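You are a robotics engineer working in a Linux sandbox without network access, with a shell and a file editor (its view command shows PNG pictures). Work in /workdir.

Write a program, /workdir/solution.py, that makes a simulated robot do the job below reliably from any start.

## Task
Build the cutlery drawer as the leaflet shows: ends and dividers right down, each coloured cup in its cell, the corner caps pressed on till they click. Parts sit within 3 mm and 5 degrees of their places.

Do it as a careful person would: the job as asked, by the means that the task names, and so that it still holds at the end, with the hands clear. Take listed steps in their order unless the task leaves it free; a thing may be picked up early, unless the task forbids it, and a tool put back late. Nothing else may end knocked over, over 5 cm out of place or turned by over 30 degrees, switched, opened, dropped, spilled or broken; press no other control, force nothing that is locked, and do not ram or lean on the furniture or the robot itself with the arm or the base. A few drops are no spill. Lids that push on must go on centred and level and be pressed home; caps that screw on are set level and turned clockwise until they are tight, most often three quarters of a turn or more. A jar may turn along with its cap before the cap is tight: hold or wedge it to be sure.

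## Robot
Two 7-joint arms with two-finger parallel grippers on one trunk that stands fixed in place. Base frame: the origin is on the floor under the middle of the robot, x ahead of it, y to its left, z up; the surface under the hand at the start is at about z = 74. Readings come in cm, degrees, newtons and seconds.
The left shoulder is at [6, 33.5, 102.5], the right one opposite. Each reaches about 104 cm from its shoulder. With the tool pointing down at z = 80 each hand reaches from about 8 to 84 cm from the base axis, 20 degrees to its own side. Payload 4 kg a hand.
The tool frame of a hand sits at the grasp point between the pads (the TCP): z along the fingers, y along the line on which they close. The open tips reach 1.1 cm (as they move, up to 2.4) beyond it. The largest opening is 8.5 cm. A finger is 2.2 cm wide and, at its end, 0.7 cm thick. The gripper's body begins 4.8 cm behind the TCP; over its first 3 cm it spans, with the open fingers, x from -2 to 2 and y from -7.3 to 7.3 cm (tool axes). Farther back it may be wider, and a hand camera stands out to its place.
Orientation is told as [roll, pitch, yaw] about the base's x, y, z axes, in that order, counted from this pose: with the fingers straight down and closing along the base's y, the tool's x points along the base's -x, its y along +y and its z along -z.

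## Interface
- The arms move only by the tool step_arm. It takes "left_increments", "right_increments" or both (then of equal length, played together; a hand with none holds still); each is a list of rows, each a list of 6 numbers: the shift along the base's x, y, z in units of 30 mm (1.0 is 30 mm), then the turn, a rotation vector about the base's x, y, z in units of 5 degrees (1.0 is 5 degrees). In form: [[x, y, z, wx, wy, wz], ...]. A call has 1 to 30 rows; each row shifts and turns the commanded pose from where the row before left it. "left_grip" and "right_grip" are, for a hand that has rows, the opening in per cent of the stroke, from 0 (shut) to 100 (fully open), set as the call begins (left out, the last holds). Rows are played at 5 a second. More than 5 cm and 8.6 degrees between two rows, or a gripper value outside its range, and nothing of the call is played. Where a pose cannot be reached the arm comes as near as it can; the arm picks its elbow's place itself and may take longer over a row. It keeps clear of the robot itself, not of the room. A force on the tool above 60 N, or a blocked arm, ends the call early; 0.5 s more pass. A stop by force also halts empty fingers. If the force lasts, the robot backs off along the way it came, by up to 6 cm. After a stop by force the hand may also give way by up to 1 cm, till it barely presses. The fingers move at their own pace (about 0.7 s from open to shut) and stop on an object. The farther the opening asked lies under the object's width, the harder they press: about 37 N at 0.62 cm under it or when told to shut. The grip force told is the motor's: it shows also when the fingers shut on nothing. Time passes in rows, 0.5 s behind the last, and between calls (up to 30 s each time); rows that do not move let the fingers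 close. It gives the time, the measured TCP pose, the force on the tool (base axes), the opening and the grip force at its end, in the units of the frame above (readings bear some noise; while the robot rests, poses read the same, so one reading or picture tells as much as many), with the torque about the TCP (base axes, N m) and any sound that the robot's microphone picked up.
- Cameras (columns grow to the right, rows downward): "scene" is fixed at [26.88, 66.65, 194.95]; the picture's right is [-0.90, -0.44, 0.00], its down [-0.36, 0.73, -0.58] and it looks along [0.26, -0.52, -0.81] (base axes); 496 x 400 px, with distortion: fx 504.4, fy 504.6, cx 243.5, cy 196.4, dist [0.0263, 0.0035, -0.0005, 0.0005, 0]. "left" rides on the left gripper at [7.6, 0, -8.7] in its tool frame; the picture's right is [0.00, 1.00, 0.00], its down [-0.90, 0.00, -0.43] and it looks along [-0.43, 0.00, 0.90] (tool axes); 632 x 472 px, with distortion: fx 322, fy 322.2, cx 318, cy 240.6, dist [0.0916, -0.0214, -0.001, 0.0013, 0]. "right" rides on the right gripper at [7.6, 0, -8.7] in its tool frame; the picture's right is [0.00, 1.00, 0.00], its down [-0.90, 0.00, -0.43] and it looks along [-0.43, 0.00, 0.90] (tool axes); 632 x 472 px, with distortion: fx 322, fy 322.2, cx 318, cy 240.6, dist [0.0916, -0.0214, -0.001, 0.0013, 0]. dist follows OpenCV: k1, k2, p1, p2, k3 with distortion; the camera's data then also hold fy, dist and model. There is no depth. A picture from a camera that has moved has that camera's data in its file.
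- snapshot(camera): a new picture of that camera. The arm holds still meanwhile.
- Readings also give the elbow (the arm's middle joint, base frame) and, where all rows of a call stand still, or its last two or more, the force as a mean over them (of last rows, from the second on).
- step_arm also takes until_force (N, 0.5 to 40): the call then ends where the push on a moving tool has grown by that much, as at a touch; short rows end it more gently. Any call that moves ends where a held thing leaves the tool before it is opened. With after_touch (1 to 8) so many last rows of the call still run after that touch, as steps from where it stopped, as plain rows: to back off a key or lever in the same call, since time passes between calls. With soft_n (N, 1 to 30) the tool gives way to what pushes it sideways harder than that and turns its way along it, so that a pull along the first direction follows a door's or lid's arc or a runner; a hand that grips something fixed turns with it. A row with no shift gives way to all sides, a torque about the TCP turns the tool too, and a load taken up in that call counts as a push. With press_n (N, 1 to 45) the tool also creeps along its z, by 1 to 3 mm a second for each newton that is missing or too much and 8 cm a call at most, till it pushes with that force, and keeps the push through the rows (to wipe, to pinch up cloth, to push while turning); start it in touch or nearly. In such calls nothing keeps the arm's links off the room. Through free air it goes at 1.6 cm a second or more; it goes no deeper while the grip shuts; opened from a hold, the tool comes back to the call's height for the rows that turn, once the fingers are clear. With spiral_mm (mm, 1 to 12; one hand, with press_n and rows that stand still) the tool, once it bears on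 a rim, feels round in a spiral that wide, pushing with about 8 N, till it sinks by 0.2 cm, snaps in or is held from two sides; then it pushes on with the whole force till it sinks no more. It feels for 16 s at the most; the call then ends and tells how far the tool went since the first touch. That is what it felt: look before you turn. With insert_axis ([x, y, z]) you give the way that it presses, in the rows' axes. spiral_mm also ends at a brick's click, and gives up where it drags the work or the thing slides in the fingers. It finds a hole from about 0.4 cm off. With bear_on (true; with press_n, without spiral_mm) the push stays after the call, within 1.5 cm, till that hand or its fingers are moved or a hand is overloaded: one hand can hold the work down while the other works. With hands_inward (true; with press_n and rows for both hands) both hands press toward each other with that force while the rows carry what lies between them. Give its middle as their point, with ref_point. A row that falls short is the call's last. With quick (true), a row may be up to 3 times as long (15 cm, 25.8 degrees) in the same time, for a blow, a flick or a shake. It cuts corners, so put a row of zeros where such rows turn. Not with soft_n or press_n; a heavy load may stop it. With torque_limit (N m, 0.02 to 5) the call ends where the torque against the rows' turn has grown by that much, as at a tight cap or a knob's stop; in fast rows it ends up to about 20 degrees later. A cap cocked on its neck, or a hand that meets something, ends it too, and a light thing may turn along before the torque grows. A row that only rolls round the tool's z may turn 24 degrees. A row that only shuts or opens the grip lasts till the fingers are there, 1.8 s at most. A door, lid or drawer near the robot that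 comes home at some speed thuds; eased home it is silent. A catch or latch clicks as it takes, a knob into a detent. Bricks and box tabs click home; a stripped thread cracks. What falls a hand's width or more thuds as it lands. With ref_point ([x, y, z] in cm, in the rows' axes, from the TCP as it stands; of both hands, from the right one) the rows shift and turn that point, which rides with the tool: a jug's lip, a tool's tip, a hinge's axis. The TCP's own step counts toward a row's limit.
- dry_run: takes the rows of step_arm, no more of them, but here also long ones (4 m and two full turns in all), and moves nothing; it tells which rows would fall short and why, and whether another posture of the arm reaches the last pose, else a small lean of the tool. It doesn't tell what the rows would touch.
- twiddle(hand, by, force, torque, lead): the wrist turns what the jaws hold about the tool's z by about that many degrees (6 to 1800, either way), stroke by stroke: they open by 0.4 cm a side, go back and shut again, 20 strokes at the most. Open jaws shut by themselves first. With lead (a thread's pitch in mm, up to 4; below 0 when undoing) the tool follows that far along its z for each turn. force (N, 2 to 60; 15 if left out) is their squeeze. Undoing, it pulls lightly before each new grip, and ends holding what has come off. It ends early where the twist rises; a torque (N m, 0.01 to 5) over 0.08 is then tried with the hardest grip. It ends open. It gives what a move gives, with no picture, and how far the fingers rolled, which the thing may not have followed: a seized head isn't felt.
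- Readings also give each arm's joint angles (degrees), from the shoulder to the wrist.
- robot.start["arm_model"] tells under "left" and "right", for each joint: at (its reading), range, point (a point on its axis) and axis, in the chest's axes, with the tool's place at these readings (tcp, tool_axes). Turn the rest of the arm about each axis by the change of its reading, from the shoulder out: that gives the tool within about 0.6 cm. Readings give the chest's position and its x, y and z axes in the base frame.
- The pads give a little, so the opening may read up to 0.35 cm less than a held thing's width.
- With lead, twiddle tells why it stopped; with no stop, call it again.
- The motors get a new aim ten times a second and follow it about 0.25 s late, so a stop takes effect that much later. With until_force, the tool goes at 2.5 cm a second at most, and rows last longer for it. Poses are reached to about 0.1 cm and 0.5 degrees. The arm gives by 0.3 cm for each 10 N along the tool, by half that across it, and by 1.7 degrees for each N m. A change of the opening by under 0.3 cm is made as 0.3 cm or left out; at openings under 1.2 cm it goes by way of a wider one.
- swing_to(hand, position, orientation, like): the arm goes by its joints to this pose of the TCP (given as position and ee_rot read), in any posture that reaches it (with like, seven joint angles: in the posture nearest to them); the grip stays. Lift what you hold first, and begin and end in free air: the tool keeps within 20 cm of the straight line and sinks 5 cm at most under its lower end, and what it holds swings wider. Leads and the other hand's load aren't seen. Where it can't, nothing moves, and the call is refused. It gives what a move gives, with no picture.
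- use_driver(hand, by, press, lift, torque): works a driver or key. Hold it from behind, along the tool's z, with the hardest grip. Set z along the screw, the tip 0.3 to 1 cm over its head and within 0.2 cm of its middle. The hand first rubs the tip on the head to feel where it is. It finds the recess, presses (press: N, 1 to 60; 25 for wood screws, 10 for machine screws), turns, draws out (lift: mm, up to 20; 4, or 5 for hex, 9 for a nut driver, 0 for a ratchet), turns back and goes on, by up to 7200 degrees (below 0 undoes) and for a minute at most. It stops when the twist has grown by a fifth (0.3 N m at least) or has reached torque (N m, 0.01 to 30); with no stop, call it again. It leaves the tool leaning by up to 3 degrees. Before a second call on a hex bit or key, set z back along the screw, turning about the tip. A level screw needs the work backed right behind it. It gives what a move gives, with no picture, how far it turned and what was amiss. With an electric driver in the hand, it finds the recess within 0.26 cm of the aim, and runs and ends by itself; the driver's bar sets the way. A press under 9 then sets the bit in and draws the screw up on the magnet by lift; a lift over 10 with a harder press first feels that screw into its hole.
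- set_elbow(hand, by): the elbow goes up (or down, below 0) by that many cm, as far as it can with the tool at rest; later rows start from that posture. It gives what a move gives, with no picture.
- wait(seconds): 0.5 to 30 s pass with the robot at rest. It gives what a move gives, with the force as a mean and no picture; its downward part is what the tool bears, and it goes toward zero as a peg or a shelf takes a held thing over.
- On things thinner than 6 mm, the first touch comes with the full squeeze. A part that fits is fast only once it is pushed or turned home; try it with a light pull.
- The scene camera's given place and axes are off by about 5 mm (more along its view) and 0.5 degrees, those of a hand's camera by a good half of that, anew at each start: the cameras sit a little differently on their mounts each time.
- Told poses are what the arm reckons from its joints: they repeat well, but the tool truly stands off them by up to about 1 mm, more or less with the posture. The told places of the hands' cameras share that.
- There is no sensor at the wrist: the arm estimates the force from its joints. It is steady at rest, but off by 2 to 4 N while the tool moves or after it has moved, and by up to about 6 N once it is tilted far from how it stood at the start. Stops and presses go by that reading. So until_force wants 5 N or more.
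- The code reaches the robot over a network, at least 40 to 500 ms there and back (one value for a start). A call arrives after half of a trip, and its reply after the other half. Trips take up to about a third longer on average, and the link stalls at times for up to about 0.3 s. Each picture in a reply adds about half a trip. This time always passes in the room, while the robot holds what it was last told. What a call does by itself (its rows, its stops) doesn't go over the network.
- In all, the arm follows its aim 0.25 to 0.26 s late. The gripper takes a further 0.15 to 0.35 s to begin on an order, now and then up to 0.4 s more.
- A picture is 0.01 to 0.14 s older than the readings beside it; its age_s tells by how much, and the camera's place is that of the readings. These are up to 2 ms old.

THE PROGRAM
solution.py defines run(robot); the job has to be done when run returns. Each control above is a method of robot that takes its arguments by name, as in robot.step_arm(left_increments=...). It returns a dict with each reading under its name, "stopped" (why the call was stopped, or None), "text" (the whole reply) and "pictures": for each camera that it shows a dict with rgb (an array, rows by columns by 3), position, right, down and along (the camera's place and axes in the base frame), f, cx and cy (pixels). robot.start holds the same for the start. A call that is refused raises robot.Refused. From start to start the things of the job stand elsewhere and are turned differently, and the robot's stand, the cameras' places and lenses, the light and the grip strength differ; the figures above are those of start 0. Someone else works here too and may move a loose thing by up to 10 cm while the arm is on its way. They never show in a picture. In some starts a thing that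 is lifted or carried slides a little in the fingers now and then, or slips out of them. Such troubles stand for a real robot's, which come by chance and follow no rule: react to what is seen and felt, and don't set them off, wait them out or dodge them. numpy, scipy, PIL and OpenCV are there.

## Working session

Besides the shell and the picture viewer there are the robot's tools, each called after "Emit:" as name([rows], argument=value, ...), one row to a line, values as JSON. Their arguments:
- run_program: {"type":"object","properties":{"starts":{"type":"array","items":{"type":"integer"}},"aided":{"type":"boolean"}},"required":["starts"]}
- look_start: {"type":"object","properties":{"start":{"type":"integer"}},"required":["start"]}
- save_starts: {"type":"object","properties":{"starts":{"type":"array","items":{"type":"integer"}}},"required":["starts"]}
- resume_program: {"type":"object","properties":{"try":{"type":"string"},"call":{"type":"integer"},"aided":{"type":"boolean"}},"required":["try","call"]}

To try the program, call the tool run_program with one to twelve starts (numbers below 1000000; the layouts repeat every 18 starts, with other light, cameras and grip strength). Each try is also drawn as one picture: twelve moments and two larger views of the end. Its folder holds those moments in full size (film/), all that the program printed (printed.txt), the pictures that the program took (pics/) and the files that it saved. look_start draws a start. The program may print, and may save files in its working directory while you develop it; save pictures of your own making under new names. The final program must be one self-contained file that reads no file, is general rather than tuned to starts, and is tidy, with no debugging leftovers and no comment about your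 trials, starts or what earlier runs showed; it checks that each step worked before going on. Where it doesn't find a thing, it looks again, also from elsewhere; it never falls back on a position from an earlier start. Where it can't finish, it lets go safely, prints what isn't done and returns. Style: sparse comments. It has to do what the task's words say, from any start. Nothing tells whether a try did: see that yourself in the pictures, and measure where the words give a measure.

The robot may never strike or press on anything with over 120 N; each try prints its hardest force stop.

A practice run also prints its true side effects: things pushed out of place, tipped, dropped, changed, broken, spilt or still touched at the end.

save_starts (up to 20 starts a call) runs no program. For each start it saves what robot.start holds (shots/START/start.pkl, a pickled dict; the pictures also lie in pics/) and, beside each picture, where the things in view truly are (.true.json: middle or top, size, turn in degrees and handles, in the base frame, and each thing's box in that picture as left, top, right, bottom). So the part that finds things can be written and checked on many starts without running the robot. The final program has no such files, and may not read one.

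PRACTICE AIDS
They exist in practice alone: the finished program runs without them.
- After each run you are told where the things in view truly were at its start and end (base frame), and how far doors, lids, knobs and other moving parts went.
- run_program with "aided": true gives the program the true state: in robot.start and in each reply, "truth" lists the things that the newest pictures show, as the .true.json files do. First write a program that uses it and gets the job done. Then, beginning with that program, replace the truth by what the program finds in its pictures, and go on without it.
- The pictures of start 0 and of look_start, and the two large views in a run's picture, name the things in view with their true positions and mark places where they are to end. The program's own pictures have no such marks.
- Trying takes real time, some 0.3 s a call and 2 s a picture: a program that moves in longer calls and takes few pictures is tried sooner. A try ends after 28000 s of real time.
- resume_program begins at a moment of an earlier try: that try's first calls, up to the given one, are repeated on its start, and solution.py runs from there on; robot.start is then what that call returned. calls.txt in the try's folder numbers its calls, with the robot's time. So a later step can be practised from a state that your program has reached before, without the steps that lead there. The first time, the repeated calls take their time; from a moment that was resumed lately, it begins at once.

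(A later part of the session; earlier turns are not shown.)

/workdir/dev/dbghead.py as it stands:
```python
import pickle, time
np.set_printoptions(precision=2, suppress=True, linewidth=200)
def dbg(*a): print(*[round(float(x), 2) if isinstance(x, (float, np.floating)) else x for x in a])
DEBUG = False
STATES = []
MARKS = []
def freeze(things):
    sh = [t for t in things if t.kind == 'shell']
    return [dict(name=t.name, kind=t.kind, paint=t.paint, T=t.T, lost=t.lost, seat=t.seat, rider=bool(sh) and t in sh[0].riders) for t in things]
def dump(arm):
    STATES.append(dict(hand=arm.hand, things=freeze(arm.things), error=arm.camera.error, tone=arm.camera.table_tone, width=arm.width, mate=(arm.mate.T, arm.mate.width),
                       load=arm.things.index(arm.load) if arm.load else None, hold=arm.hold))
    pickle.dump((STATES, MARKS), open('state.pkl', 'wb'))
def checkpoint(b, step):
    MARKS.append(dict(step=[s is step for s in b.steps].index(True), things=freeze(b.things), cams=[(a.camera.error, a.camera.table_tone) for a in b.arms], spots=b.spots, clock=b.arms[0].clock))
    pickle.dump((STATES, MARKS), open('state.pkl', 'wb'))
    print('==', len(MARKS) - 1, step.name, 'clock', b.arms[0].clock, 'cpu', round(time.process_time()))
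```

```bash
cd /workdir/dev; ls; cat mk.sh; wc -l src/*; cat src/a_base.py src/b_shapes.py
```

```text
dbg.py
dbghead.py
e1.py
e2.py
e3.py
e4.py
e5.py
e6.py
e7.py
e8.py
fit0.py
fit8.pkl
geo.py
lib0.py
mk.sh
mont.py
off.py
src
t1.py
t10.py
t11.py
t12.py
t2.py
t3.py
t4.py
t5.py
t6.py
t7.py
t8.py
t9.py
x_core.py
#!/bin/sh
cd /workdir/dev; (cat src/a_base.py dbghead.py; for f in src/[b-z]_*.py; do echo; echo; cat $f; done; [ -n "$1" ] && cat $1) > ../solution.py; python3 -c "import ast;ast.parse(open('../solution.py').read())"
   85 src/a_base.py
  193 src/b_shapes.py
  234 src/c_fit.py
  205 src/d_find.py
  245 src/e_arms.py
  101 src/f_plan.py
  362 src/g_job.py
 1425 total
"""Builds the cutlery drawer: finds the parts with the hand cameras, fits their edges and sets them in."""
import collections
import contextlib
import copy
import functools
import itertools

import cv2
import numpy as np
from scipy.optimize import minimize
from scipy.spatial import Delaunay
from scipy.spatial.transform import Rotation

X, Y, Z = np.eye(3)
DOWN = np.diag([-1.0, 1.0, -1.0])
HANDS = ("left", "right")
TABLE = 74.0


def rot(vec):
    return cv2.Rodrigues(np.radians(np.asarray(vec, float)))[0]


def rotvec(R):
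    return Rotation.from_matrix(R).as_rotvec(degrees=True)


def pose(p=(0, 0, 0), R=None):
    T = np.eye(4)
    T[:3, 3] = p
    if R is not None:
        T[:3, :3] = R
    return T


def shift(x=0.0, y=0.0, z=0.0):
    return pose((x, y, z))


def turn(x=0.0, y=0.0, z=0.0):
    return pose(R=rot((x, y, z)))


def standing(x, y, yaw, z=TABLE):
    return pose((x, y, z), rot(Z * yaw))


def inv(T):
    return pose(-T[:3, :3].T @ T[:3, 3], T[:3, :3].T)


def apply(T, P):
    return np.asarray(P, float) @ T[:3, :3].T + T[:3, 3]


def moved(T, step):
    """T shifted by step[:3] and turned about its own origin by step[3:], in the outer axes."""
    return pose(T[:3, 3] + step[:3], rot(step[3:]) @ T[:3, :3])


def gap(A, B):
    """The step that takes A to B."""
    return np.r_[B[:3, 3] - A[:3, 3], rotvec(B[:3, :3] @ A[:3, :3].T)]


def yaw_of(T):
    return np.degrees(np.arctan2(T[1, 0], T[0, 0]))


def tilt_of(T):
    return np.degrees(np.arccos(np.clip(T[2, 2], -1, 1)))


def norm(v):
    return float(np.linalg.norm(v))


def wrap(angle, period=360.0):
    return (angle + period / 2) % period - period / 2


def other(hand):
    return "left" if hand == "right" else "right"


# ---------------------------------------------------------------- shapes (cm; z up from the foot)

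class Shape:
    """Boxes that fill a thing, and points along its edges with the normals of the two faces that meet there."""

    def __init__(self, boxes, edges=()):
        self.boxes = np.array(boxes, float).reshape(-1, 3, 2)
        self.lo, self.hi = self.boxes[:, :, 0].min(0), self.boxes[:, :, 1].max(0)
        self.edges = list(edges)
        if self.edges:
            self.points, self.dirs, self.normals, self.radii, self.weights = map(np.array, zip(*self.edges))
        skin = []
        for box in self.boxes:
            step = np.clip(np.prod(np.ptp(box, axis=1)) ** (1 / 3) / 4, 0.5, 2.0)
            axes = [np.linspace(a, b, int((b - a) / step) + 2) for a, b in box]
            grid = np.stack(np.meshgrid(*axes), -1).reshape(-1, 3)
            skin.append(grid[((grid == box[:, 0]) | (grid == box[:, 1])).any(1)])
        self.skin = np.vstack(skin)
        self.middle = (self.lo + self.hi) / 2
        self.corners = np.array(list(itertools.product(*zip(self.lo, self.hi))))

    def distance(self, points):
        d = np.maximum(self.boxes[:, :, 0] - points[:, None], points[:, None] - self.boxes[:, :, 1])
        return (np.linalg.norm(np.maximum(d, 0), axis=2) + np.minimum(d.max(2), 0)).min(1)

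    def hides(self, points, eye, pad):
        d = eye - points
        d = np.where(np.abs(d) < 1e-9, 1e-9, d)[:, None]
        a = (self.boxes[:, :, 0] - pad - points[:, None]) / d
        b = (self.boxes[:, :, 1] + pad - points[:, None]) / d
        enter, leave = np.minimum(a, b).max(2), np.maximum(a, b).min(2)
        return ((leave > np.maximum(enter, 0)) & (enter < 1)).any(1)


def edge(a, b, n1, n2, radius=0.0, weight=1.0, step=0.4):
    a, b = np.array(a, float), np.array(b, float)
    count = max(1, int(norm(b - a) / step))
    return [(a + (b - a) * (i + 0.5) / count, (b - a) / norm(b - a), (n1, n2), radius, weight) for i in range(count)]


def carved(adds, cuts=(), bevel=0.07, edges=(), boxes=()):
    """The shape of some boxes less others."""
    adds, cuts = [np.reshape(np.array(b, float), (-1, 3, 2)) for b in (adds, cuts)]
    ticks = [np.unique(np.round(np.r_[adds[:, a], cuts[:, a]], 4)) for a in range(3)]
    full = np.zeros([len(t) + 1 for t in ticks], int)
    for value, group in ((1, adds), (0, cuts)):
        for box in group:
            full[tuple(slice(*(np.searchsorted(ticks[a], box[a] - 1e-3) + 1)) for a in range(3))] = value
    edges, boxes = list(edges), list(boxes)
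    for a, b, c in ((0, 1, 2), (1, 2, 0), (2, 0, 1)):
        A, B, C = np.eye(3)[[a, b, c]]
        for j, k in itertools.product(range(len(ticks[b])), range(len(ticks[c]))):
            at = 0
            for cells, run in itertools.groupby(map(tuple, full.transpose(a, b, c)[:, j:j + 2, k:k + 2].reshape(-1, 4))):
                length = len(list(run))
                if sum(cells) % 2:
                    convex = sum(cells) == 1
                    odd = cells.index(int(convex))
                    sign = 1 if convex else -1
                    base = B * ticks[b][j] + C * ticks[c][k]
                    edges += edge(base + A * ticks[a][at - 1], base + A * ticks[a][at + length - 1],
                                  B * sign * (1 - odd // 2 * 2), C * sign * (1 - odd % 2 * 2),
                                  bevel * convex, 1.0 if convex else 0.3)
                at += length
    left = full.copy()
    for low in np.argwhere(full):
        if left[tuple(low)]:
            high = low + 1
            for a in (0, 2, 1):
                while full[tuple(map(slice, low, high + np.eye(3, dtype=int)[a]))].all():
                    high[a] += 1
            left[tuple(map(slice, low, high))] = 0
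            boxes.append([(ticks[a][low[a] - 1], ticks[a][high[a] - 1]) for a in range(3)])
    return Shape([np.reshape(b, (3, 2)) for b in boxes], edges)


def both_x(x0, x1, *rest):
    return [(x0, x1, *rest), (-x1, -x0, *rest)]


def both_y(x0, x1, y0, y1, z0, z1):
    return [(x0, x1, y0, y1, z0, z1), (x0, x1, -y1, -y0, z0, z1)]


def ring(centre, radius, up, bevel, count=24, weight=1.0):
    outs = [rot(Z * 360 * i / count) @ X for i in range(count)]
    return [(np.add(centre, out * radius), np.cross(Z, out), (out, Z * up), bevel, weight) for out in outs]


def post(x, y, z0, z1, radius, step=0.15):
    """The two outlines of an upright cylinder: one normal of zero marks them."""
    return sum((edge((x, y, z0), (x, y, z1), Z * side, Z * 0, radius, 1.0, step) for side in (1, -1)), [])


def discs(radius, z0, z1):
    return [(-radius * np.cos(a), radius * np.cos(a), -radius * np.sin(a), radius * np.sin(a), z0, z1)
            for a in np.radians((15, 35, 55, 75))]


def cup_shape(top=2.8, foot=2.68, height=6.6, wall=0.25, corner=0.42, lip=0.11):
    edges, boxes = [], []
    for k in range(4):
        R = rot(Z * 90 * k)
        u, v = R @ X, R @ Y
        for half, z, normals, weight in ((top, height, (u, Z), 1.0), (top - wall, height, (-u, Z), 0.4),
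                                         (foot, 0.0, (u, -Z), 0.5)):
            edges += edge(u * half - v * 2.1 + Z * z, u * half + v * 2.1 + Z * z, *normals, lip, weight, 0.3)
        edges += edge((u + v) * foot + Z * 0.2, (u + v) * top + Z * (height - 0.1), u, v, corner, 0.7)
    for z0, z1 in ((0, 2.2), (2.2, 4.4), (4.4, height)):
        half = foot + (top - foot) * z0 / height - 0.05
        boxes += both_x(half - wall + 0.12, half, 0.2 - half, half - 0.2, z0, z1)
        boxes += both_y(0.2 - half, half - 0.2, half - wall + 0.12, half, z0, z1)
    return Shape(boxes + [(-2.4, 2.4, -2.4, 2.4, 0, 0.3)], edges)


def cap_shape(radius=1.05, height=1.3, lip=0.2):
    return Shape(discs(radius - 0.12, 0, height - 0.1), ring((0, 0, height), radius, 1, lip)
                 + ring((0, 0, 0), radius, -1, 0.03, weight=0.5) + post(0, 0, 0.1, height - 0.25, radius))


def stand_shape(half):
    return carved([(-half, half, -3.6, 3.6, 0, 0.5)] + both_x(half - 2, half, -3.6, 3.6, 0, 2),
                  both_y(-half, half, 1.9, 2.6, 0.5, 2))


def pad_shape(inner=4.27, grey=4.41, outer=4.92, half=1.1, tip=1.1, root=-2.65):
    """The open fingers' pads as their own camera sees them."""
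    edges = []
    for s in (1, -1):
        for x, y in ((-half, inner), (half, grey), (half, outer)):
            edges += edge((x, y * s, root + 0.3), (x, y * s, tip - 0.7), X, X, 0, 0.1, 0.15)
        for z in (root, tip - 0.35):
            edges += edge((half, (grey + 0.05) * s, z), (half, (outer - 0.05) * s, z), X, X, 0, 0.1, 0.04)
        edges += edge((-0.5, inner * s, tip), (0.5, inner * s, tip), X, X, 0, 0.1, 0.15)
    return Shape([(0, 0, 0, 0, 0, 0)], edges)


FLOOR, RIM, GROOVE = 0.8, 7.5, 0.72
CROSS_AT, END_AT, LONG_AT = (5.5, 11.9), 18.6, 3.2
PIN_X, PIN_Y, PIN_TOP = 18.6, 10.25, 8.2
SLOTS = [(x - GROOVE / 2, x + GROOVE / 2) for x in CROSS_AT]
PANEL_GROOVES = both_y(0.2, 0.6, LONG_AT - GROOVE / 2, LONG_AT + GROOVE / 2, 0, 6.7)
PANEL = (-0.6, 0.6, -9.65, 9.65, 0, 6.7)
SHAPES = {
    "shell": carved(both_y(-20, 20, 9.3, 10.8, 0, RIM) + [(-20, 20, -9.3, 9.3, 0, FLOOR)],
                    [box for x0, x1 in SLOTS + [(17.94, 19.26), (-19.26, -17.94)]
                     for box in both_y(x0, x1, 9.3, 9.71, FLOOR, RIM)]),
    "back": carved([PANEL], PANEL_GROOVES),
    "front": carved([PANEL, (-1.5, -0.6, -8, 8, 0, 6.0), (-3.1, -1.5, -12.3, 12.3, 0, 9.2)], PANEL_GROOVES,
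                    boxes=[(-6.4, -5.5, -5.3, 5.3, 4.1, 5.1)] + both_y(-5.5, -3.1, 4.3, 5.3, 4.1, 5.1)),
    "cross": carved([(-9.65, 9.65, -0.3, 0.3, 0, 5.5)],
                    both_x(LONG_AT - GROOVE / 2, LONG_AT + GROOVE / 2, -0.3, 0.3, 2.7, 5.5)),
    "long": carved([(-18.35, 18.35, -0.3, 0.3, 0, 5.5)], [(x0, x1, -0.3, 0.3, 0, 2.8) for x0, x1 in SLOTS]),
    "cup": cup_shape(),
    "cap": cap_shape(),
    "long stand": stand_shape(16.2),
    "short stand": stand_shape(8.2),
    "leaflet": carved([(-20.9, 20.9, 0, 0.3, 0, 30.2)], bevel=0.0),
    "pads": pad_shape(),
}


def dabs(*boxes):
    """Points on the faces of boxes, clear of their edges."""
    points = []
    for box, a in itertools.product(np.reshape(boxes, (-1, 3, 2)), range(3)):
        spans = np.ptp(box, axis=1)
        axes = [np.linspace(*box[i], 2 * int(spans[i] / max(0.6, spans.max() / 12)) + 3)[1::2] for i in range(3)]
        axes[a] = box[a]
        points.append(np.stack(np.meshgrid(*axes), -1).reshape(-1, 3))
    return np.vstack(points)


DABS = {"shell": dabs((-17, 17, -8.5, 8.5, FLOOR, FLOOR)), "back": dabs(PANEL), "cap": dabs((-0.7, 0.7, -0.7, 0.7, 0, 1.3)),
        "front": dabs((-3.1, -1.5, -12.3, 12.3, 0, 9.2)), "cross": dabs((-9.65, 9.65, -0.3, 0.3, 0, 5.5)),
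        "long": dabs((-18.35, 18.35, -0.3, 0.3, 0, 5.5)), "cup": dabs((-2.7, 2.7, -2.7, 2.7, 0.3, 6.4))}


def tip_reach(width):
    """How far the fingertips stand out beyond the TCP."""
    return np.sqrt(5.75 ** 2 - (width / 2 - 0.57) ** 2) - 3.3


@functools.lru_cache(None)
def hand_shape(width, camera=True):
    y, z = width / 2, tip_reach(width)
    boxes = (both_y(-1.1, 1.1, y, y + 0.8, z - 3.75, z) + both_y(-0.8, 0.8, y + 0.8, y + 1.35, z - 3, z - 0.9)
             + both_y(-1.4, 1.4, y + 0.5, y + 2.4, z - 5.2, z - 3) + both_y(-2, 2, y, y + 3.3, -8.5, z - 4.2)
             + [(-2, 2, -y - 0.1, y + 0.1, -8.5, -5.2), (-3, 3, -6.4, 6.4, -10, -6.4), (-4, 4, -4, 4, -14, -8.5),
                (-6.6, -4, -2.2, 2.2, -13.5, -7.8), (-4.6, 4.6, -4.6, 4.6, -34, -14)])
    return Shape(boxes + [(4, 10.5, -2.6, 2.6, -12.5, -7.6), (4, 8, -4.6, 4.6, -18, -13.5)] * camera)
```

```bash
cd /workdir/dev; cat src/c_fit.py
```

```text
# ---------------------------------------------------------------- edge fitting

MOUNT = pose((7.626, 0, -8.617), rot(Z * 90) @ rot(X * -25.5))
ON_TABLE = (1.0, 1.0, 0.02, 0.05, 0.05, 4.0)


class Thing:
    """A shape with a pose and riders that move with it; `loose` says how far a fit may move it, in its own axes."""

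    def __init__(self, name, kind, T, loose=ON_TABLE, paint=None):
        self.name, self.kind, self.place, self.loose, self.paint = name, kind, T, loose, paint or kind
        self.shape, self.lost, self.riders, self.seat = SHAPES[kind], False, [], None

    @property
    def T(self):
        return self.place

    @T.setter
    def T(self, T):
        self.place = T
        for rider in self.riders:
            rider.T = T @ rider.seat


class Camera:
    """What a hand camera's mount is off by, and how far its edges bleed into the dark (px)."""

    def __init__(self):
        self.error = np.zeros(7)
        self.table_tone = np.array([0.17, -0.3, 4.8])


def edge_field(logs, full):
    """Sharp edges, one from `full` on, times the cosine and sine of twice their direction."""
    dx, dy = cv2.Sobel(logs, cv2.CV_32F, 1, 0, scale=1 / 8), cv2.Sobel(logs, cv2.CV_32F, 0, 1, scale=1 / 8)
    field = np.dstack([(dy * dy - dx * dx).sum(2), -2 * (dx * dy).sum(2)])
    power = np.linalg.norm(field, axis=2) + 1e-9
    ridge = np.sqrt(power) - 0.9 * cv2.GaussianBlur(np.sqrt(power), (0, 0), 1.3)
    return field * (np.clip(ridge / full, 0, 1) / power)[..., None]


class View:
    def __init__(self, picture, camera, width):
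        self.picture, self.camera, self.width = picture, camera, width
        self.image = picture["rgb"].astype(np.float32)
        axes = Rotation.from_matrix(np.stack([picture[k] for k in ("right", "down", "along")], 1)).as_matrix()
        self.tool = pose(picture["position"], axes) @ inv(MOUNT)
        self.error = np.zeros(6)
        self.sway = (0.03, 0.04)
        self.blockers = []

    @property
    def eye(self):
        return moved(self.tool, self.error) @ moved(MOUNT, self.camera.error[:6])

    def logs(self):
        return np.log(cv2.GaussianBlur(self.image, (0, 0), 0.8) + 8)

    def tones(self):
        red, green, blue = self.logs.transpose(2, 0, 1)
        return np.dstack([red - green, blue - green, self.logs.mean(2)])

    def edges(self):
        return edge_field(self.logs, 0.025)

    def clear(self):
        """One where the camera's own hand is out of the way."""
        p, (rows, columns) = self.picture, self.image.shape[:2]
        u, v = np.meshgrid(np.linspace(0, columns, 80), np.linspace(0, rows, 60))
        far = apply(MOUNT, np.c_[(u.ravel() - p["cx"]) / p["f"], (v.ravel() - p["cy"]) / p["f"], np.ones(u.size)] * 30)
        hidden = hand_shape(round(self.width, 1), False).hides(far, MOUNT[:3, 3], 0.25).reshape(u.shape)
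        return cv2.resize(1 - hidden.astype(np.float32), (columns, rows))

    def sample(self, layer, points):
        """A layer's values at the points, and whether they are in view."""
        uv, inside = self.project(points)
        flat = uv.reshape(-1, uv.shape[-2], 2).astype(np.float32)
        values = cv2.remap(layer, flat, None, cv2.INTER_LINEAR, borderMode=cv2.BORDER_REPLICATE)
        clear = cv2.remap(self.clear, flat, None, cv2.INTER_LINEAR).reshape(inside.shape) > 0.9
        return values.reshape(inside.shape + layer.shape[2:]), inside & clear

    def scale(self, points):
        """Pixels to a centimetre at the points."""
        return self.picture["f"] / np.median(np.linalg.norm(points - self.eye[:3, 3], axis=1))

    def pixels(self, local):
        p = self.picture
        depth = np.maximum(local[..., 2], 0.5)
        x, y = local[..., 0] / depth, local[..., 1] / depth
        r2 = np.minimum(x * x + y * y, 2.0)
        k1, k2, p1, p2, k3 = p["dist"]
        scale = 1 + r2 * (k1 + r2 * (k2 + r2 * k3))
        return np.stack([p["f"] * (x * scale + 2 * p1 * x * y + p2 * (r2 + 2 * x * x)) + p["cx"],
                         p["fy"] * (y * scale + 2 * p2 * x * y + p1 * (r2 + 2 * y * y)) + p["cy"]], -1)

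    def project(self, points, border=5):
        local = apply(inv(self.eye), points)
        uv = self.pixels(local)
        size = np.array(self.image.shape[1::-1])
        return uv, (local[..., 2] > 3) & (uv > border).all(-1) & (uv < size - 1 - border).all(-1)

    def visible(self, points, things, own=None):
        eye = self.eye[:3, 3]
        keep = np.flatnonzero(self.project(points)[1])
        solids = [(t.shape, t.T, -0.03 if t is own else 0.1) for t in things] + self.blockers
        solids.append((hand_shape(round(self.width, 1), False), moved(self.tool, self.error), 0.06))
        for shape, T, pad in solids:
            back = inv(T)
            keep = keep[~shape.hides(apply(back, points[keep]), apply(back, eye), pad)]
        return keep

    def edge_offsets(self, uv, normals, reach):
        """Distance along each normal to the strongest edge nearby, its strength and its sign."""
        steps = np.arange(-reach - 1.5, reach + 1.51, 0.5)
        along = np.stack([-normals[:, 1], normals[:, 0]], 1)
        profile = 0
        for aside in (-1.2, 0, 1.2):
            at = ((uv + along * aside)[:, None] + normals[:, None] * steps[:, None]).astype(np.float32)
            profile = profile + cv2.remap(self.image, at, None, cv2.INTER_CUBIC, borderMode=cv2.BORDER_REPLICATE) / 3
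        slope = (profile[:, 4:] + profile[:, 3:-1] - profile[:, 1:-3] - profile[:, :-4]) / 2
        g = np.linalg.norm(slope, axis=2)
        peaks = (g[:, 1:-1] >= g[:, :-2]) & (g[:, 1:-1] > g[:, 2:])
        score = peaks * g[:, 1:-1] * np.exp(-(steps[3:-3] / reach) ** 2)
        row, best = np.arange(len(uv)), score.argmax(1) + 1
        a, b, c = g[row, best - 1], g[row, best], g[row, best + 1]
        offset = steps[best + 2] + np.clip(0.25 * (a - c) / np.minimum(a - 2 * b + c, -1e-6), -0.5, 0.5)
        strength = b * (score.max(1) > 0) * 140 / (60 + profile[row, best + 2].mean(1))
        return offset, strength, np.sign(slope[row, best].sum(1))


def outline(view, thing, T, things, inner=0.9):
    """The edge points of a thing that a view should show, with their directions and weights."""
    shape = thing.shape
    points, dirs = apply(T, shape.points), shape.dirs @ T[:3, :3].T
    normals = shape.normals @ T[:3, :3].T
    sight = view.eye[:3, 3] - points
    sight /= np.linalg.norm(sight, axis=1, keepdims=True)
    facing = np.einsum("nij,nj->ni", normals, sight)
    is_post = ~normals[:, 1].any(1)
    out = normals.sum(1)
    side = np.cross(dirs, sight)
    foreshortening = np.linalg.norm(side, axis=1)
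    side /= np.maximum(foreshortening, 1e-6)[:, None]
    side *= np.where(np.where(is_post, shape.normals[:, 0, 2], (side * out).sum(1)) < 0, -1, 1)[:, None]
    silhouette = (facing.min(1) < 0) | is_post
    bulge = np.where(silhouette[:, None], side, out * 0.707)
    solid = points + np.where(is_post[:, None], bulge * shape.radii[:, None], 0)
    points = points + (bulge - np.where(is_post[:, None], 0, out)) * shape.radii[:, None]
    weights = shape.weights * np.where(silhouette, np.where(np.abs(facing).min(1) < 0.1, 0.6, 1.0), inner)
    usable = ((facing.max(1) > 0.06) | is_post) & (foreshortening > 0.25) & (silhouette | (facing.min(1) > 0.15))
    if thing.kind == "pads":
        return points, dirs, shape.weights
    keep = np.flatnonzero(usable)
    keep = keep[view.visible(solid[keep], things, thing)]
    return points[keep], dirs[keep], weights[keep]


def edge_terms(view, points, dirs, reach):
    eye = view.eye
    local = apply(inv(eye), points)
    uv = view.pixels(local)
    along = view.pixels(local + 0.01 * dirs @ eye[:3, :3]) - uv
    normals = np.stack([-along[:, 1], along[:, 0]], 1) / np.linalg.norm(along, axis=1, keepdims=True)
    gain = np.stack([((view.pixels(local + 1e-3 * a) - uv) * normals).sum(1) * 1e3 for a in np.eye(3)], 1)
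    offset, strength, sign = view.edge_offsets(uv, normals, reach)
    return gain @ eye[:3, :3].T, offset + view.camera.error[6] * sign, strength, sign


def motion_terms(gain, points, T, axes):
    return np.c_[gain @ axes, np.radians(np.cross(points - T[:3, 3], gain)) @ axes]


def fit(views, free, scene=(), reaches=(5, 4, 3, 2, 2), calibrate=False, steady=False):
    """Moves the free things (and the views a little) till their edges lie on those of the pictures."""
    scene = list(free) + [t for t in scene if t not in free]
    priors = [t.T for t in free]
    cameras = list(dict.fromkeys(v.camera for v in views)) if calibrate else []
    pads = Thing("pads", "pads", None)
    first_view = 6 * len(free)
    first_camera = first_view + 6 * len(views)
    size = first_camera + 7 * len(cameras)
    for reach in reaches:
        state = np.concatenate([gap(np.eye(4), inv(T0) @ t.T) for t, T0 in zip(free, priors)]
                               + [v.error for v in views] + [c.error for c in cameras])
        stiffness = np.concatenate([t.loose for t in free] + [np.repeat(v.sway, 3) for v in views]
                                   + [np.full(7, 0.3)] * len(cameras)) ** -2.0
        H, b = np.diag(stiffness), -stiffness * state
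        for j, view in enumerate(views):
            tool = moved(view.tool, view.error)
            for i, thing in enumerate(list(free) + [pads] * (calibrate and view.width > 8.4)):
                T = tool if thing is pads else thing.T
                parts = [(thing, T)] + [(rider, rider.T) for rider in thing.riders if rider not in free]
                points, dirs, weights = map(np.concatenate, zip(*(outline(view, *part, scene, 0.2) for part in parts)))
                if len(points) < 4:
                    continue
                gain, offset, strength, sign = edge_terms(view, points, dirs, reach)
                w = np.clip((strength - 8) / 25, 0, 1) * weights / (1 + (offset / (0.35 * reach)) ** 2) ** 2 * 2
                terms, slots = [], []
                if thing is not pads:
                    terms += [motion_terms(gain, points, T, T[:3, :3]), -motion_terms(gain, points, tool, np.eye(3))]
                    slots += [6 * i + np.arange(6), first_view + 6 * j + np.arange(6)]
                if calibrate:
                    terms += [-motion_terms(gain, points, view.eye, tool[:3, :3]), -sign[:, None]]
                    slots.append(first_camera + 7 * cameras.index(view.camera) + np.arange(7))
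                J, slots = np.hstack(terms), np.concatenate(slots)
                H[np.ix_(slots, slots)] += J.T @ (J * w[:, None])
                b[slots] += J.T @ (w * offset)
        step = np.linalg.solve(H, b)
        for i, thing in enumerate(free):
            thing.T = thing.T @ moved(np.eye(4), step[6 * i:6 * i + 6])
        for j, view in enumerate(views):
            view.error = view.error + step[first_view + 6 * j:][:6] * (not steady)
        for k, camera in enumerate(cameras):
            camera.error = camera.error + step[first_camera + 7 * k:][:7]


def find_pads(view):
    """A first guess of a camera's place on its mount, from where it sees the open fingers."""
    shape = SHAPES["pads"]
    grey = cv2.GaussianBlur(np.log(view.image.mean(2) + 15), (0, 0), 1.2)
    slope = np.dstack([cv2.Sobel(grey, cv2.CV_32F, 1, 0), cv2.Sobel(grey, cv2.CV_32F, 0, 1)])
    local = apply(inv(MOUNT), shape.points)
    along = view.pixels(local + 0.01 * shape.dirs @ MOUNT[:3, :3]) - view.pixels(local)
    normals = np.stack([-along[:, 1], along[:, 0]], 1) / np.linalg.norm(along, axis=1, keepdims=True)
    offsets = np.array(list(itertools.product(np.linspace(-0.7, 0.7, 29), repeat=3)))
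    uv = view.pixels(local - (offsets @ MOUNT[:3, :3])[:, None]).astype(np.float32)
    score = np.minimum(np.abs((cv2.remap(slope, uv, None, cv2.INTER_LINEAR) * normals).sum(2)), 1.0).mean(1)
    view.camera.error[:3] = offsets[np.argmax(score - 0.05 * (offsets ** 2).sum(1))]
```

```bash
cd /workdir/dev; cat src/d_find.py
```

```text
# ---------------------------------------------------------------- finding things

# log(R/G), log(B/G) and log brightness against the table's: the range of each
PAINTS = {"shell": ((-0.2, -0.1), (0.16, 0.28), (0.0, 1.0)), "leaflet": ((-0.2, -0.08), (0.14, 0.34), (0.45, 1.5)),
          "front": ((-0.32, -0.1), (-0.03, 0.14), (-1.0, 0.7)), "back": ((-0.07, 0.03), (-0.12, 0.1), (-0.6, 0.9)),
          "cross": ((0.09, 0.33), (-0.3, 0.03), (-1.5, 0.1)), "long": ((0.09, 0.33), (-0.3, 0.03), (-1.5, 0.1)),
          "cap": ((-0.24, -0.08), (0.16, 0.4), (-1.5, 0.0)), "red": ((0.38, 1.2), (-0.1, 0.3), (-1.6, 0.3)),
          "yellow": ((0.0, 0.2), (-1.6, -0.35), (-1.2, 0.5)), "teal": ((-1.4, -0.42), (0.1, 0.35), (-1.6, 0.3))}
HALF_TURN = turn(z=180)
ONE_WAY = ("shell", "front", "back", "long")
ENOUGH = {"shell": 0.42, "cap": 0.62, "long": 0.58, "cross": 0.58, "back": 0.6}
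CUPS = ("teal", "yellow", "red")


def likeness(tones, paint):
    low, high = np.array(PAINTS[paint], np.float32).T
    outside = np.maximum(np.maximum(low - tones, tones - high), 0) / np.float32([0.045, 0.06, 0.2])
    return np.exp(-(outside ** 2).sum(-1))


def painted(view, paint, points):
    tones, inside = view.sample(view.tones, points)
    return likeness(tones - view.camera.table_tone.astype(np.float32), paint), inside


def learn_table(views):
    spots = np.stack(np.meshgrid(np.arange(42, 85, 1.5), np.arange(-50, 45, 1.5), TABLE), -1).reshape(-1, 3)
    for camera in {view.camera for view in views}:
        samples = [view.sample(view.tones, spots) for view in views if view.camera is camera]
        camera.table_tone = np.median(np.vstack([tones[inside] for tones, inside in samples]), 0)


def proposals(views, thing, rest, known, area, count, cell=0.4):
    """Poses, level like `rest`, whose top outline and colour the views agree on."""
    shape = thing.shape
    points, dirs = apply(rest, shape.points), shape.dirs @ rest[:3, :3].T
    top = apply(rest, shape.corners)[:, 2].max()
    rim = (points[:, 2] > top - 0.15) & (np.abs(dirs[:, 2]) < 0.1)
    level = TABLE + FLOOR if thing.kind == "shell" else top
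    spots = apply(rest, DABS[thing.kind])
    spots = spots[np.abs(spots[:, 2] - level) < 0.7]
    xs, ys = np.arange(*area[0], cell / 2), np.arange(*area[1], cell / 2)
    grid = np.stack(np.meshgrid(xs, ys, [top]), -1)[:, :, 0]
    total, weight = np.zeros(grid.shape, np.float32), np.zeros(grid.shape[:2], np.float32)
    for view in views:
        logs, inside = view.sample(view.logs, grid)
        inside = cv2.erode(inside.astype(np.float32), np.ones((3, 3)))
        total[..., :2] += edge_field(logs, 0.04) * inside[..., None]
        total[::2, ::2, 2] += painted(view, thing.paint, grid[::2, ::2] + Z * (level - top))[0] * inside[::2, ::2] * 4
        weight += inside
    field = cv2.GaussianBlur(total / (np.maximum(weight, 1.5) + 0.5)[..., None], (0, 0), 1.1)[::2, ::2].copy()
    for obstacle in known:
        if "stand" not in obstacle.kind:
            footprint = (apply(obstacle.T, obstacle.shape.corners)[:, :2] - (xs[0], ys[0])) / cell
            cv2.fillConvexPoly(field, cv2.convexHull(np.round(footprint).astype(np.int32)), (0, 0, 0))
    centre = (points[rim].min(0) + points[rim].max(0)) / 2 * (1, 1, 0)
    radius = np.linalg.norm((points[rim] - centre)[:, :2], axis=1).max()
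    half = int(radius / cell) + 2
    best, best_yaw = np.full(field.shape[:2], -9.0, np.float32), np.zeros(field.shape[:2])
    for yaw in np.arange(0, 180, np.degrees(0.7 / radius) if radius > 2 else 45):
        R = rot(Z * yaw)
        twice = 2 * np.arctan2(*(dirs[rim] @ R.T)[:, 1::-1].T)
        score = 0
        for layer, at, values in ((0, points[rim], np.cos(twice)), (1, points[rim], np.sin(twice)), (2, spots, 0.4)):
            kernel = np.zeros((2 * half + 1,) * 2, np.float32)
            np.add.at(kernel, tuple(np.round((at - centre) @ R.T / cell + half).astype(int)[:, 1::-1].T), values / len(at))
            score = score + cv2.filter2D(field[..., layer], -1, kernel, borderType=cv2.BORDER_CONSTANT)
        best_yaw[score > best], best = yaw, np.maximum(score, best)
    peaks = np.argwhere(best == cv2.dilate(best, np.ones((7, 7))))
    peaks = peaks[np.argsort(-best[tuple(peaks.T)])[:count]]
    if DEBUG: dbg("   peaks", thing.name, best[tuple(peaks.T)])  # dbg
    return [standing(xs[2 * j], ys[2 * i], best_yaw[i, j], 0) @ shift(*-centre) @ rest for i, j in peaks]


def feel_around(views, thing, scene, frame, spans, cell=0.2):
    """Slides and turns a thing, by up to the spans in the frame's axes, to where it meets the most edges and its colour."""
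    radius = np.linalg.norm(thing.shape.corners[:, :2], axis=1).max()
    steps = np.repeat((cell, np.degrees(1.3 * cell / radius)), 3)
    tries = np.array(list(itertools.product(*(np.arange(-int(s / d), int(s / d) + 1) * d for s, d in zip(spans, steps)))))
    motions = frame @ np.array([moved(np.eye(4), t) for t in tries]) @ inv(frame)
    score = -0.01 * ((tries / steps) ** 2).sum(1)
    scene = [thing] + [t for t in scene if t is not thing]

    def spread(points):
        return points @ motions[:, :3, :3].transpose(0, 2, 1) + motions[:, None, :3, 3]

    for view in views:
        points, dirs, weights = outline(view, thing, thing.T, scene)
        spots = apply(thing.T, DABS[thing.kind])
        spots = spots[view.visible(spots, scene, thing)]
        if len(points) and len(spots):
            groups = [np.flatnonzero(np.abs(dirs @ thing.T[:3, :3]).argmax(1) == axis) for axis in range(3)]
            some = np.concatenate([group[::len(group) // 45 + 1] for group in groups])
            points, dirs, weights = points[some], dirs[some], weights[some]
            along = view.project(points + 0.01 * dirs)[0] - view.project(points)[0]
            twice = 2 * np.arctan2(along[:, 1], along[:, 0])
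            blur = 0.45 * cell * view.scale(points)
            field, inside = view.sample(cv2.GaussianBlur(view.edges, (0, 0), blur) * np.hypot(blur, 0.7), spread(points))
            score = score + ((field[..., 0] * np.cos(twice) + field[..., 1] * np.sin(twice)) * inside) @ weights
            score = score + 0.3 * weights.sum() * painted(view, thing.paint, spread(spots[::len(spots) // 30 + 1]))[0].mean(1)
    thing.T = motions[score.argmax()] @ thing.T


def evidence(views, thing, scene):
    """Edge points met less edge points missed, and a mark of up to one for edges and colour together."""
    scene = [thing] + [t for t in scene if t is not thing]
    met, expected, colours = 0.0, 0.0, []
    for view in views:
        points, dirs, weights = outline(view, thing, thing.T, scene)
        if len(points):
            slack = 0.85 + 0.05 * view.scale(points)
            _, offset, strength, _ = edge_terms(view, points, dirs, np.ceil(slack + 0.5))
            met += (weights * np.clip((strength - 6) / 8, 0, 1) * (np.abs(offset) < slack)).sum()
            expected += weights.sum()
        if thing.kind in DABS:
            spots = apply(thing.T, DABS[thing.kind])
            spots = spots[view.visible(spots, scene, thing)]
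            colours += list(painted(view, thing.paint, spots)[0]) if len(spots) else []
    return 2 * met - expected, met / (expected + 2) * min(1, np.mean(colours or [1.0]) / 0.55)


def track(views, thing, scene, frame=None, spans=None, also=()):
    """Fits a thing from where it was, from the best pose nearby and from those in `also`; gives its mark."""
    if frame is None:
        size = thing.shape.hi[:2]
        frame = standing(*thing.T[:2, 3], yaw_of(thing.T))
        spans = (*np.clip(size / 10, 0.8, 1.6), 0, 0, 0, 0 if thing.kind == "cap" else 35 / size.max())
    tried = []
    for k, thing.T in enumerate([thing.T, thing.T, *also]):
        if k:
            feel_around(views, thing, scene, frame, spans)
        fit(views, [thing], scene, (4, 3, 2), steady=True)
        votes, mark = evidence(views, thing, scene)
        tried.append((votes - 3 * (k > 0), mark, thing.T))
    _, mark, thing.T = max(tried, key=lambda t: t[0])
    return mark


def turned_round(thing):
    centre = (-2.3, 0, 0) if thing.kind == "front" else (0, 0, 0)
    return thing.T @ pose(centre) @ HALF_TURN @ inv(pose(centre))


def find(views, thing, rests, known, area, count=6):
    """Puts the thing where the views show it best; tells whether that is good enough."""
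    tried, enough = [(0.0, thing.T)], ENOUGH.get(thing.kind, 0.5)
    for rest in rests:
        for thing.T in proposals(views, thing, rest, known, area, count):
            seeing = sorted(views, key=lambda v: -len(outline(v, thing, thing.T, known)[0]))[:6]
            track(seeing, thing, known, also=[turned_round(thing)] * (thing.kind in ONE_WAY))
            free = clearance(apply(thing.T, thing.shape.skin), known, 1) > -0.25
            tried.append((evidence(views, thing, known)[1] * free, thing.T))
            if DEBUG: dbg("     ", thing.T[:3, 3], yaw_of(thing.T), tried[-1][0])  # dbg
            if tried[-1][0] > enough + 0.1:
                break
    mark, thing.T = max(tried, key=lambda t: t[0])
    thing.score = mark  # dbg
    thing.lost = mark < enough
    return not thing.lost


def find_stand(views, stand, dividers, known):
    """A stand has its two slots under its dividers."""
    poses = [standing(*apply(d.T, Y * side)[:2], yaw_of(d.T)) for d in dividers for side in (2.25, -2.25)]
    votes = [evidence(views, stand, known)[0] + 200 * sum(norm(T[:3, 3] - stand.T[:3, 3]) < 1.5 for T in poses) for stand.T in poses]
    stand.T = poses[int(np.argmax(votes))]


def find_leaflet(views, leaflet, shell):
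    """Lays the sheet's outline round the white that leans behind the shell."""
    whites = []
    for view in views:
        white = likeness(view.tones - view.camera.table_tone.astype(np.float32), "leaflet")
        white = (cv2.morphologyEx(white, cv2.MORPH_CLOSE, np.ones((5, 5))) - 0.4) * (view.clear > 0.9)
        hull = cv2.convexHull(view.project(apply(shell.T, shell.shape.corners))[0].astype(np.int32))
        whites.append(cv2.resize(cv2.fillConvexPoly(white, hull, 0), None, fx=0.5, fy=0.5, interpolation=cv2.INTER_AREA))
    corners = leaflet.shape.corners[[0, 4, 5, 1, 0]]
    border = np.vstack([np.linspace(a, b, 20) for a, b in zip(corners, corners[1:])])

    def cost(p):
        leaflet.T, total = standing(*p[:3]) @ turn(x=-p[3]), (p[3] - 25) ** 2 + (p[2] + 90) ** 2
        for view, white in zip(views, whites):
            local = apply(inv(view.eye), apply(leaflet.T, border))
            local[:, 2] = np.maximum(local[:, 2], np.abs(local[:, :2]).max(1) / 1.5)
            polygon = np.round(view.pixels(local) * 8).astype(np.int32)
            total -= (cv2.fillPoly(np.zeros(white.shape, np.uint8), [polygon], 255, cv2.LINE_AA, 4) * white).sum() / 255
        return total

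    best = np.r_[shell.T[:2, 3] + (18, 0), -90, 25]
    for size in (1, 0.5, 0.25):
        simplex = np.r_[[best], best + np.diag([4, 5, 6, 6]) * size]
        best = minimize(cost, best, method="Nelder-Mead", options=dict(initial_simplex=simplex, xatol=0.05, fatol=2)).x
    cost(best)
    fit(views, [leaflet], [shell], (5, 4, 3, 2), steady=True)


def read_plan(views, leaflet, scene):
    """The cups' colours in the leaflet's view from above, from its top cell down."""
    cells = [apply(leaflet.T, dabs((14.6, 15.3, 0, 0, z - 0.4, z + 0.4))) for z in (6.2, 4.55, 2.9)]
    seeing = [v for v in views if all(len(v.visible(cell, scene, leaflet)) == len(cell) for cell in cells)]
    if not seeing:
        return None
    hues = [np.mean([v.sample(v.tones, cell)[0].mean(0) - v.camera.table_tone for v in seeing], 0)[:2] for cell in cells]
    return min(itertools.permutations(CUPS),
               key=lambda order: sum(norm(hue - np.mean(PAINTS[paint][:2], 1)) for hue, paint in zip(hues, order)))
```

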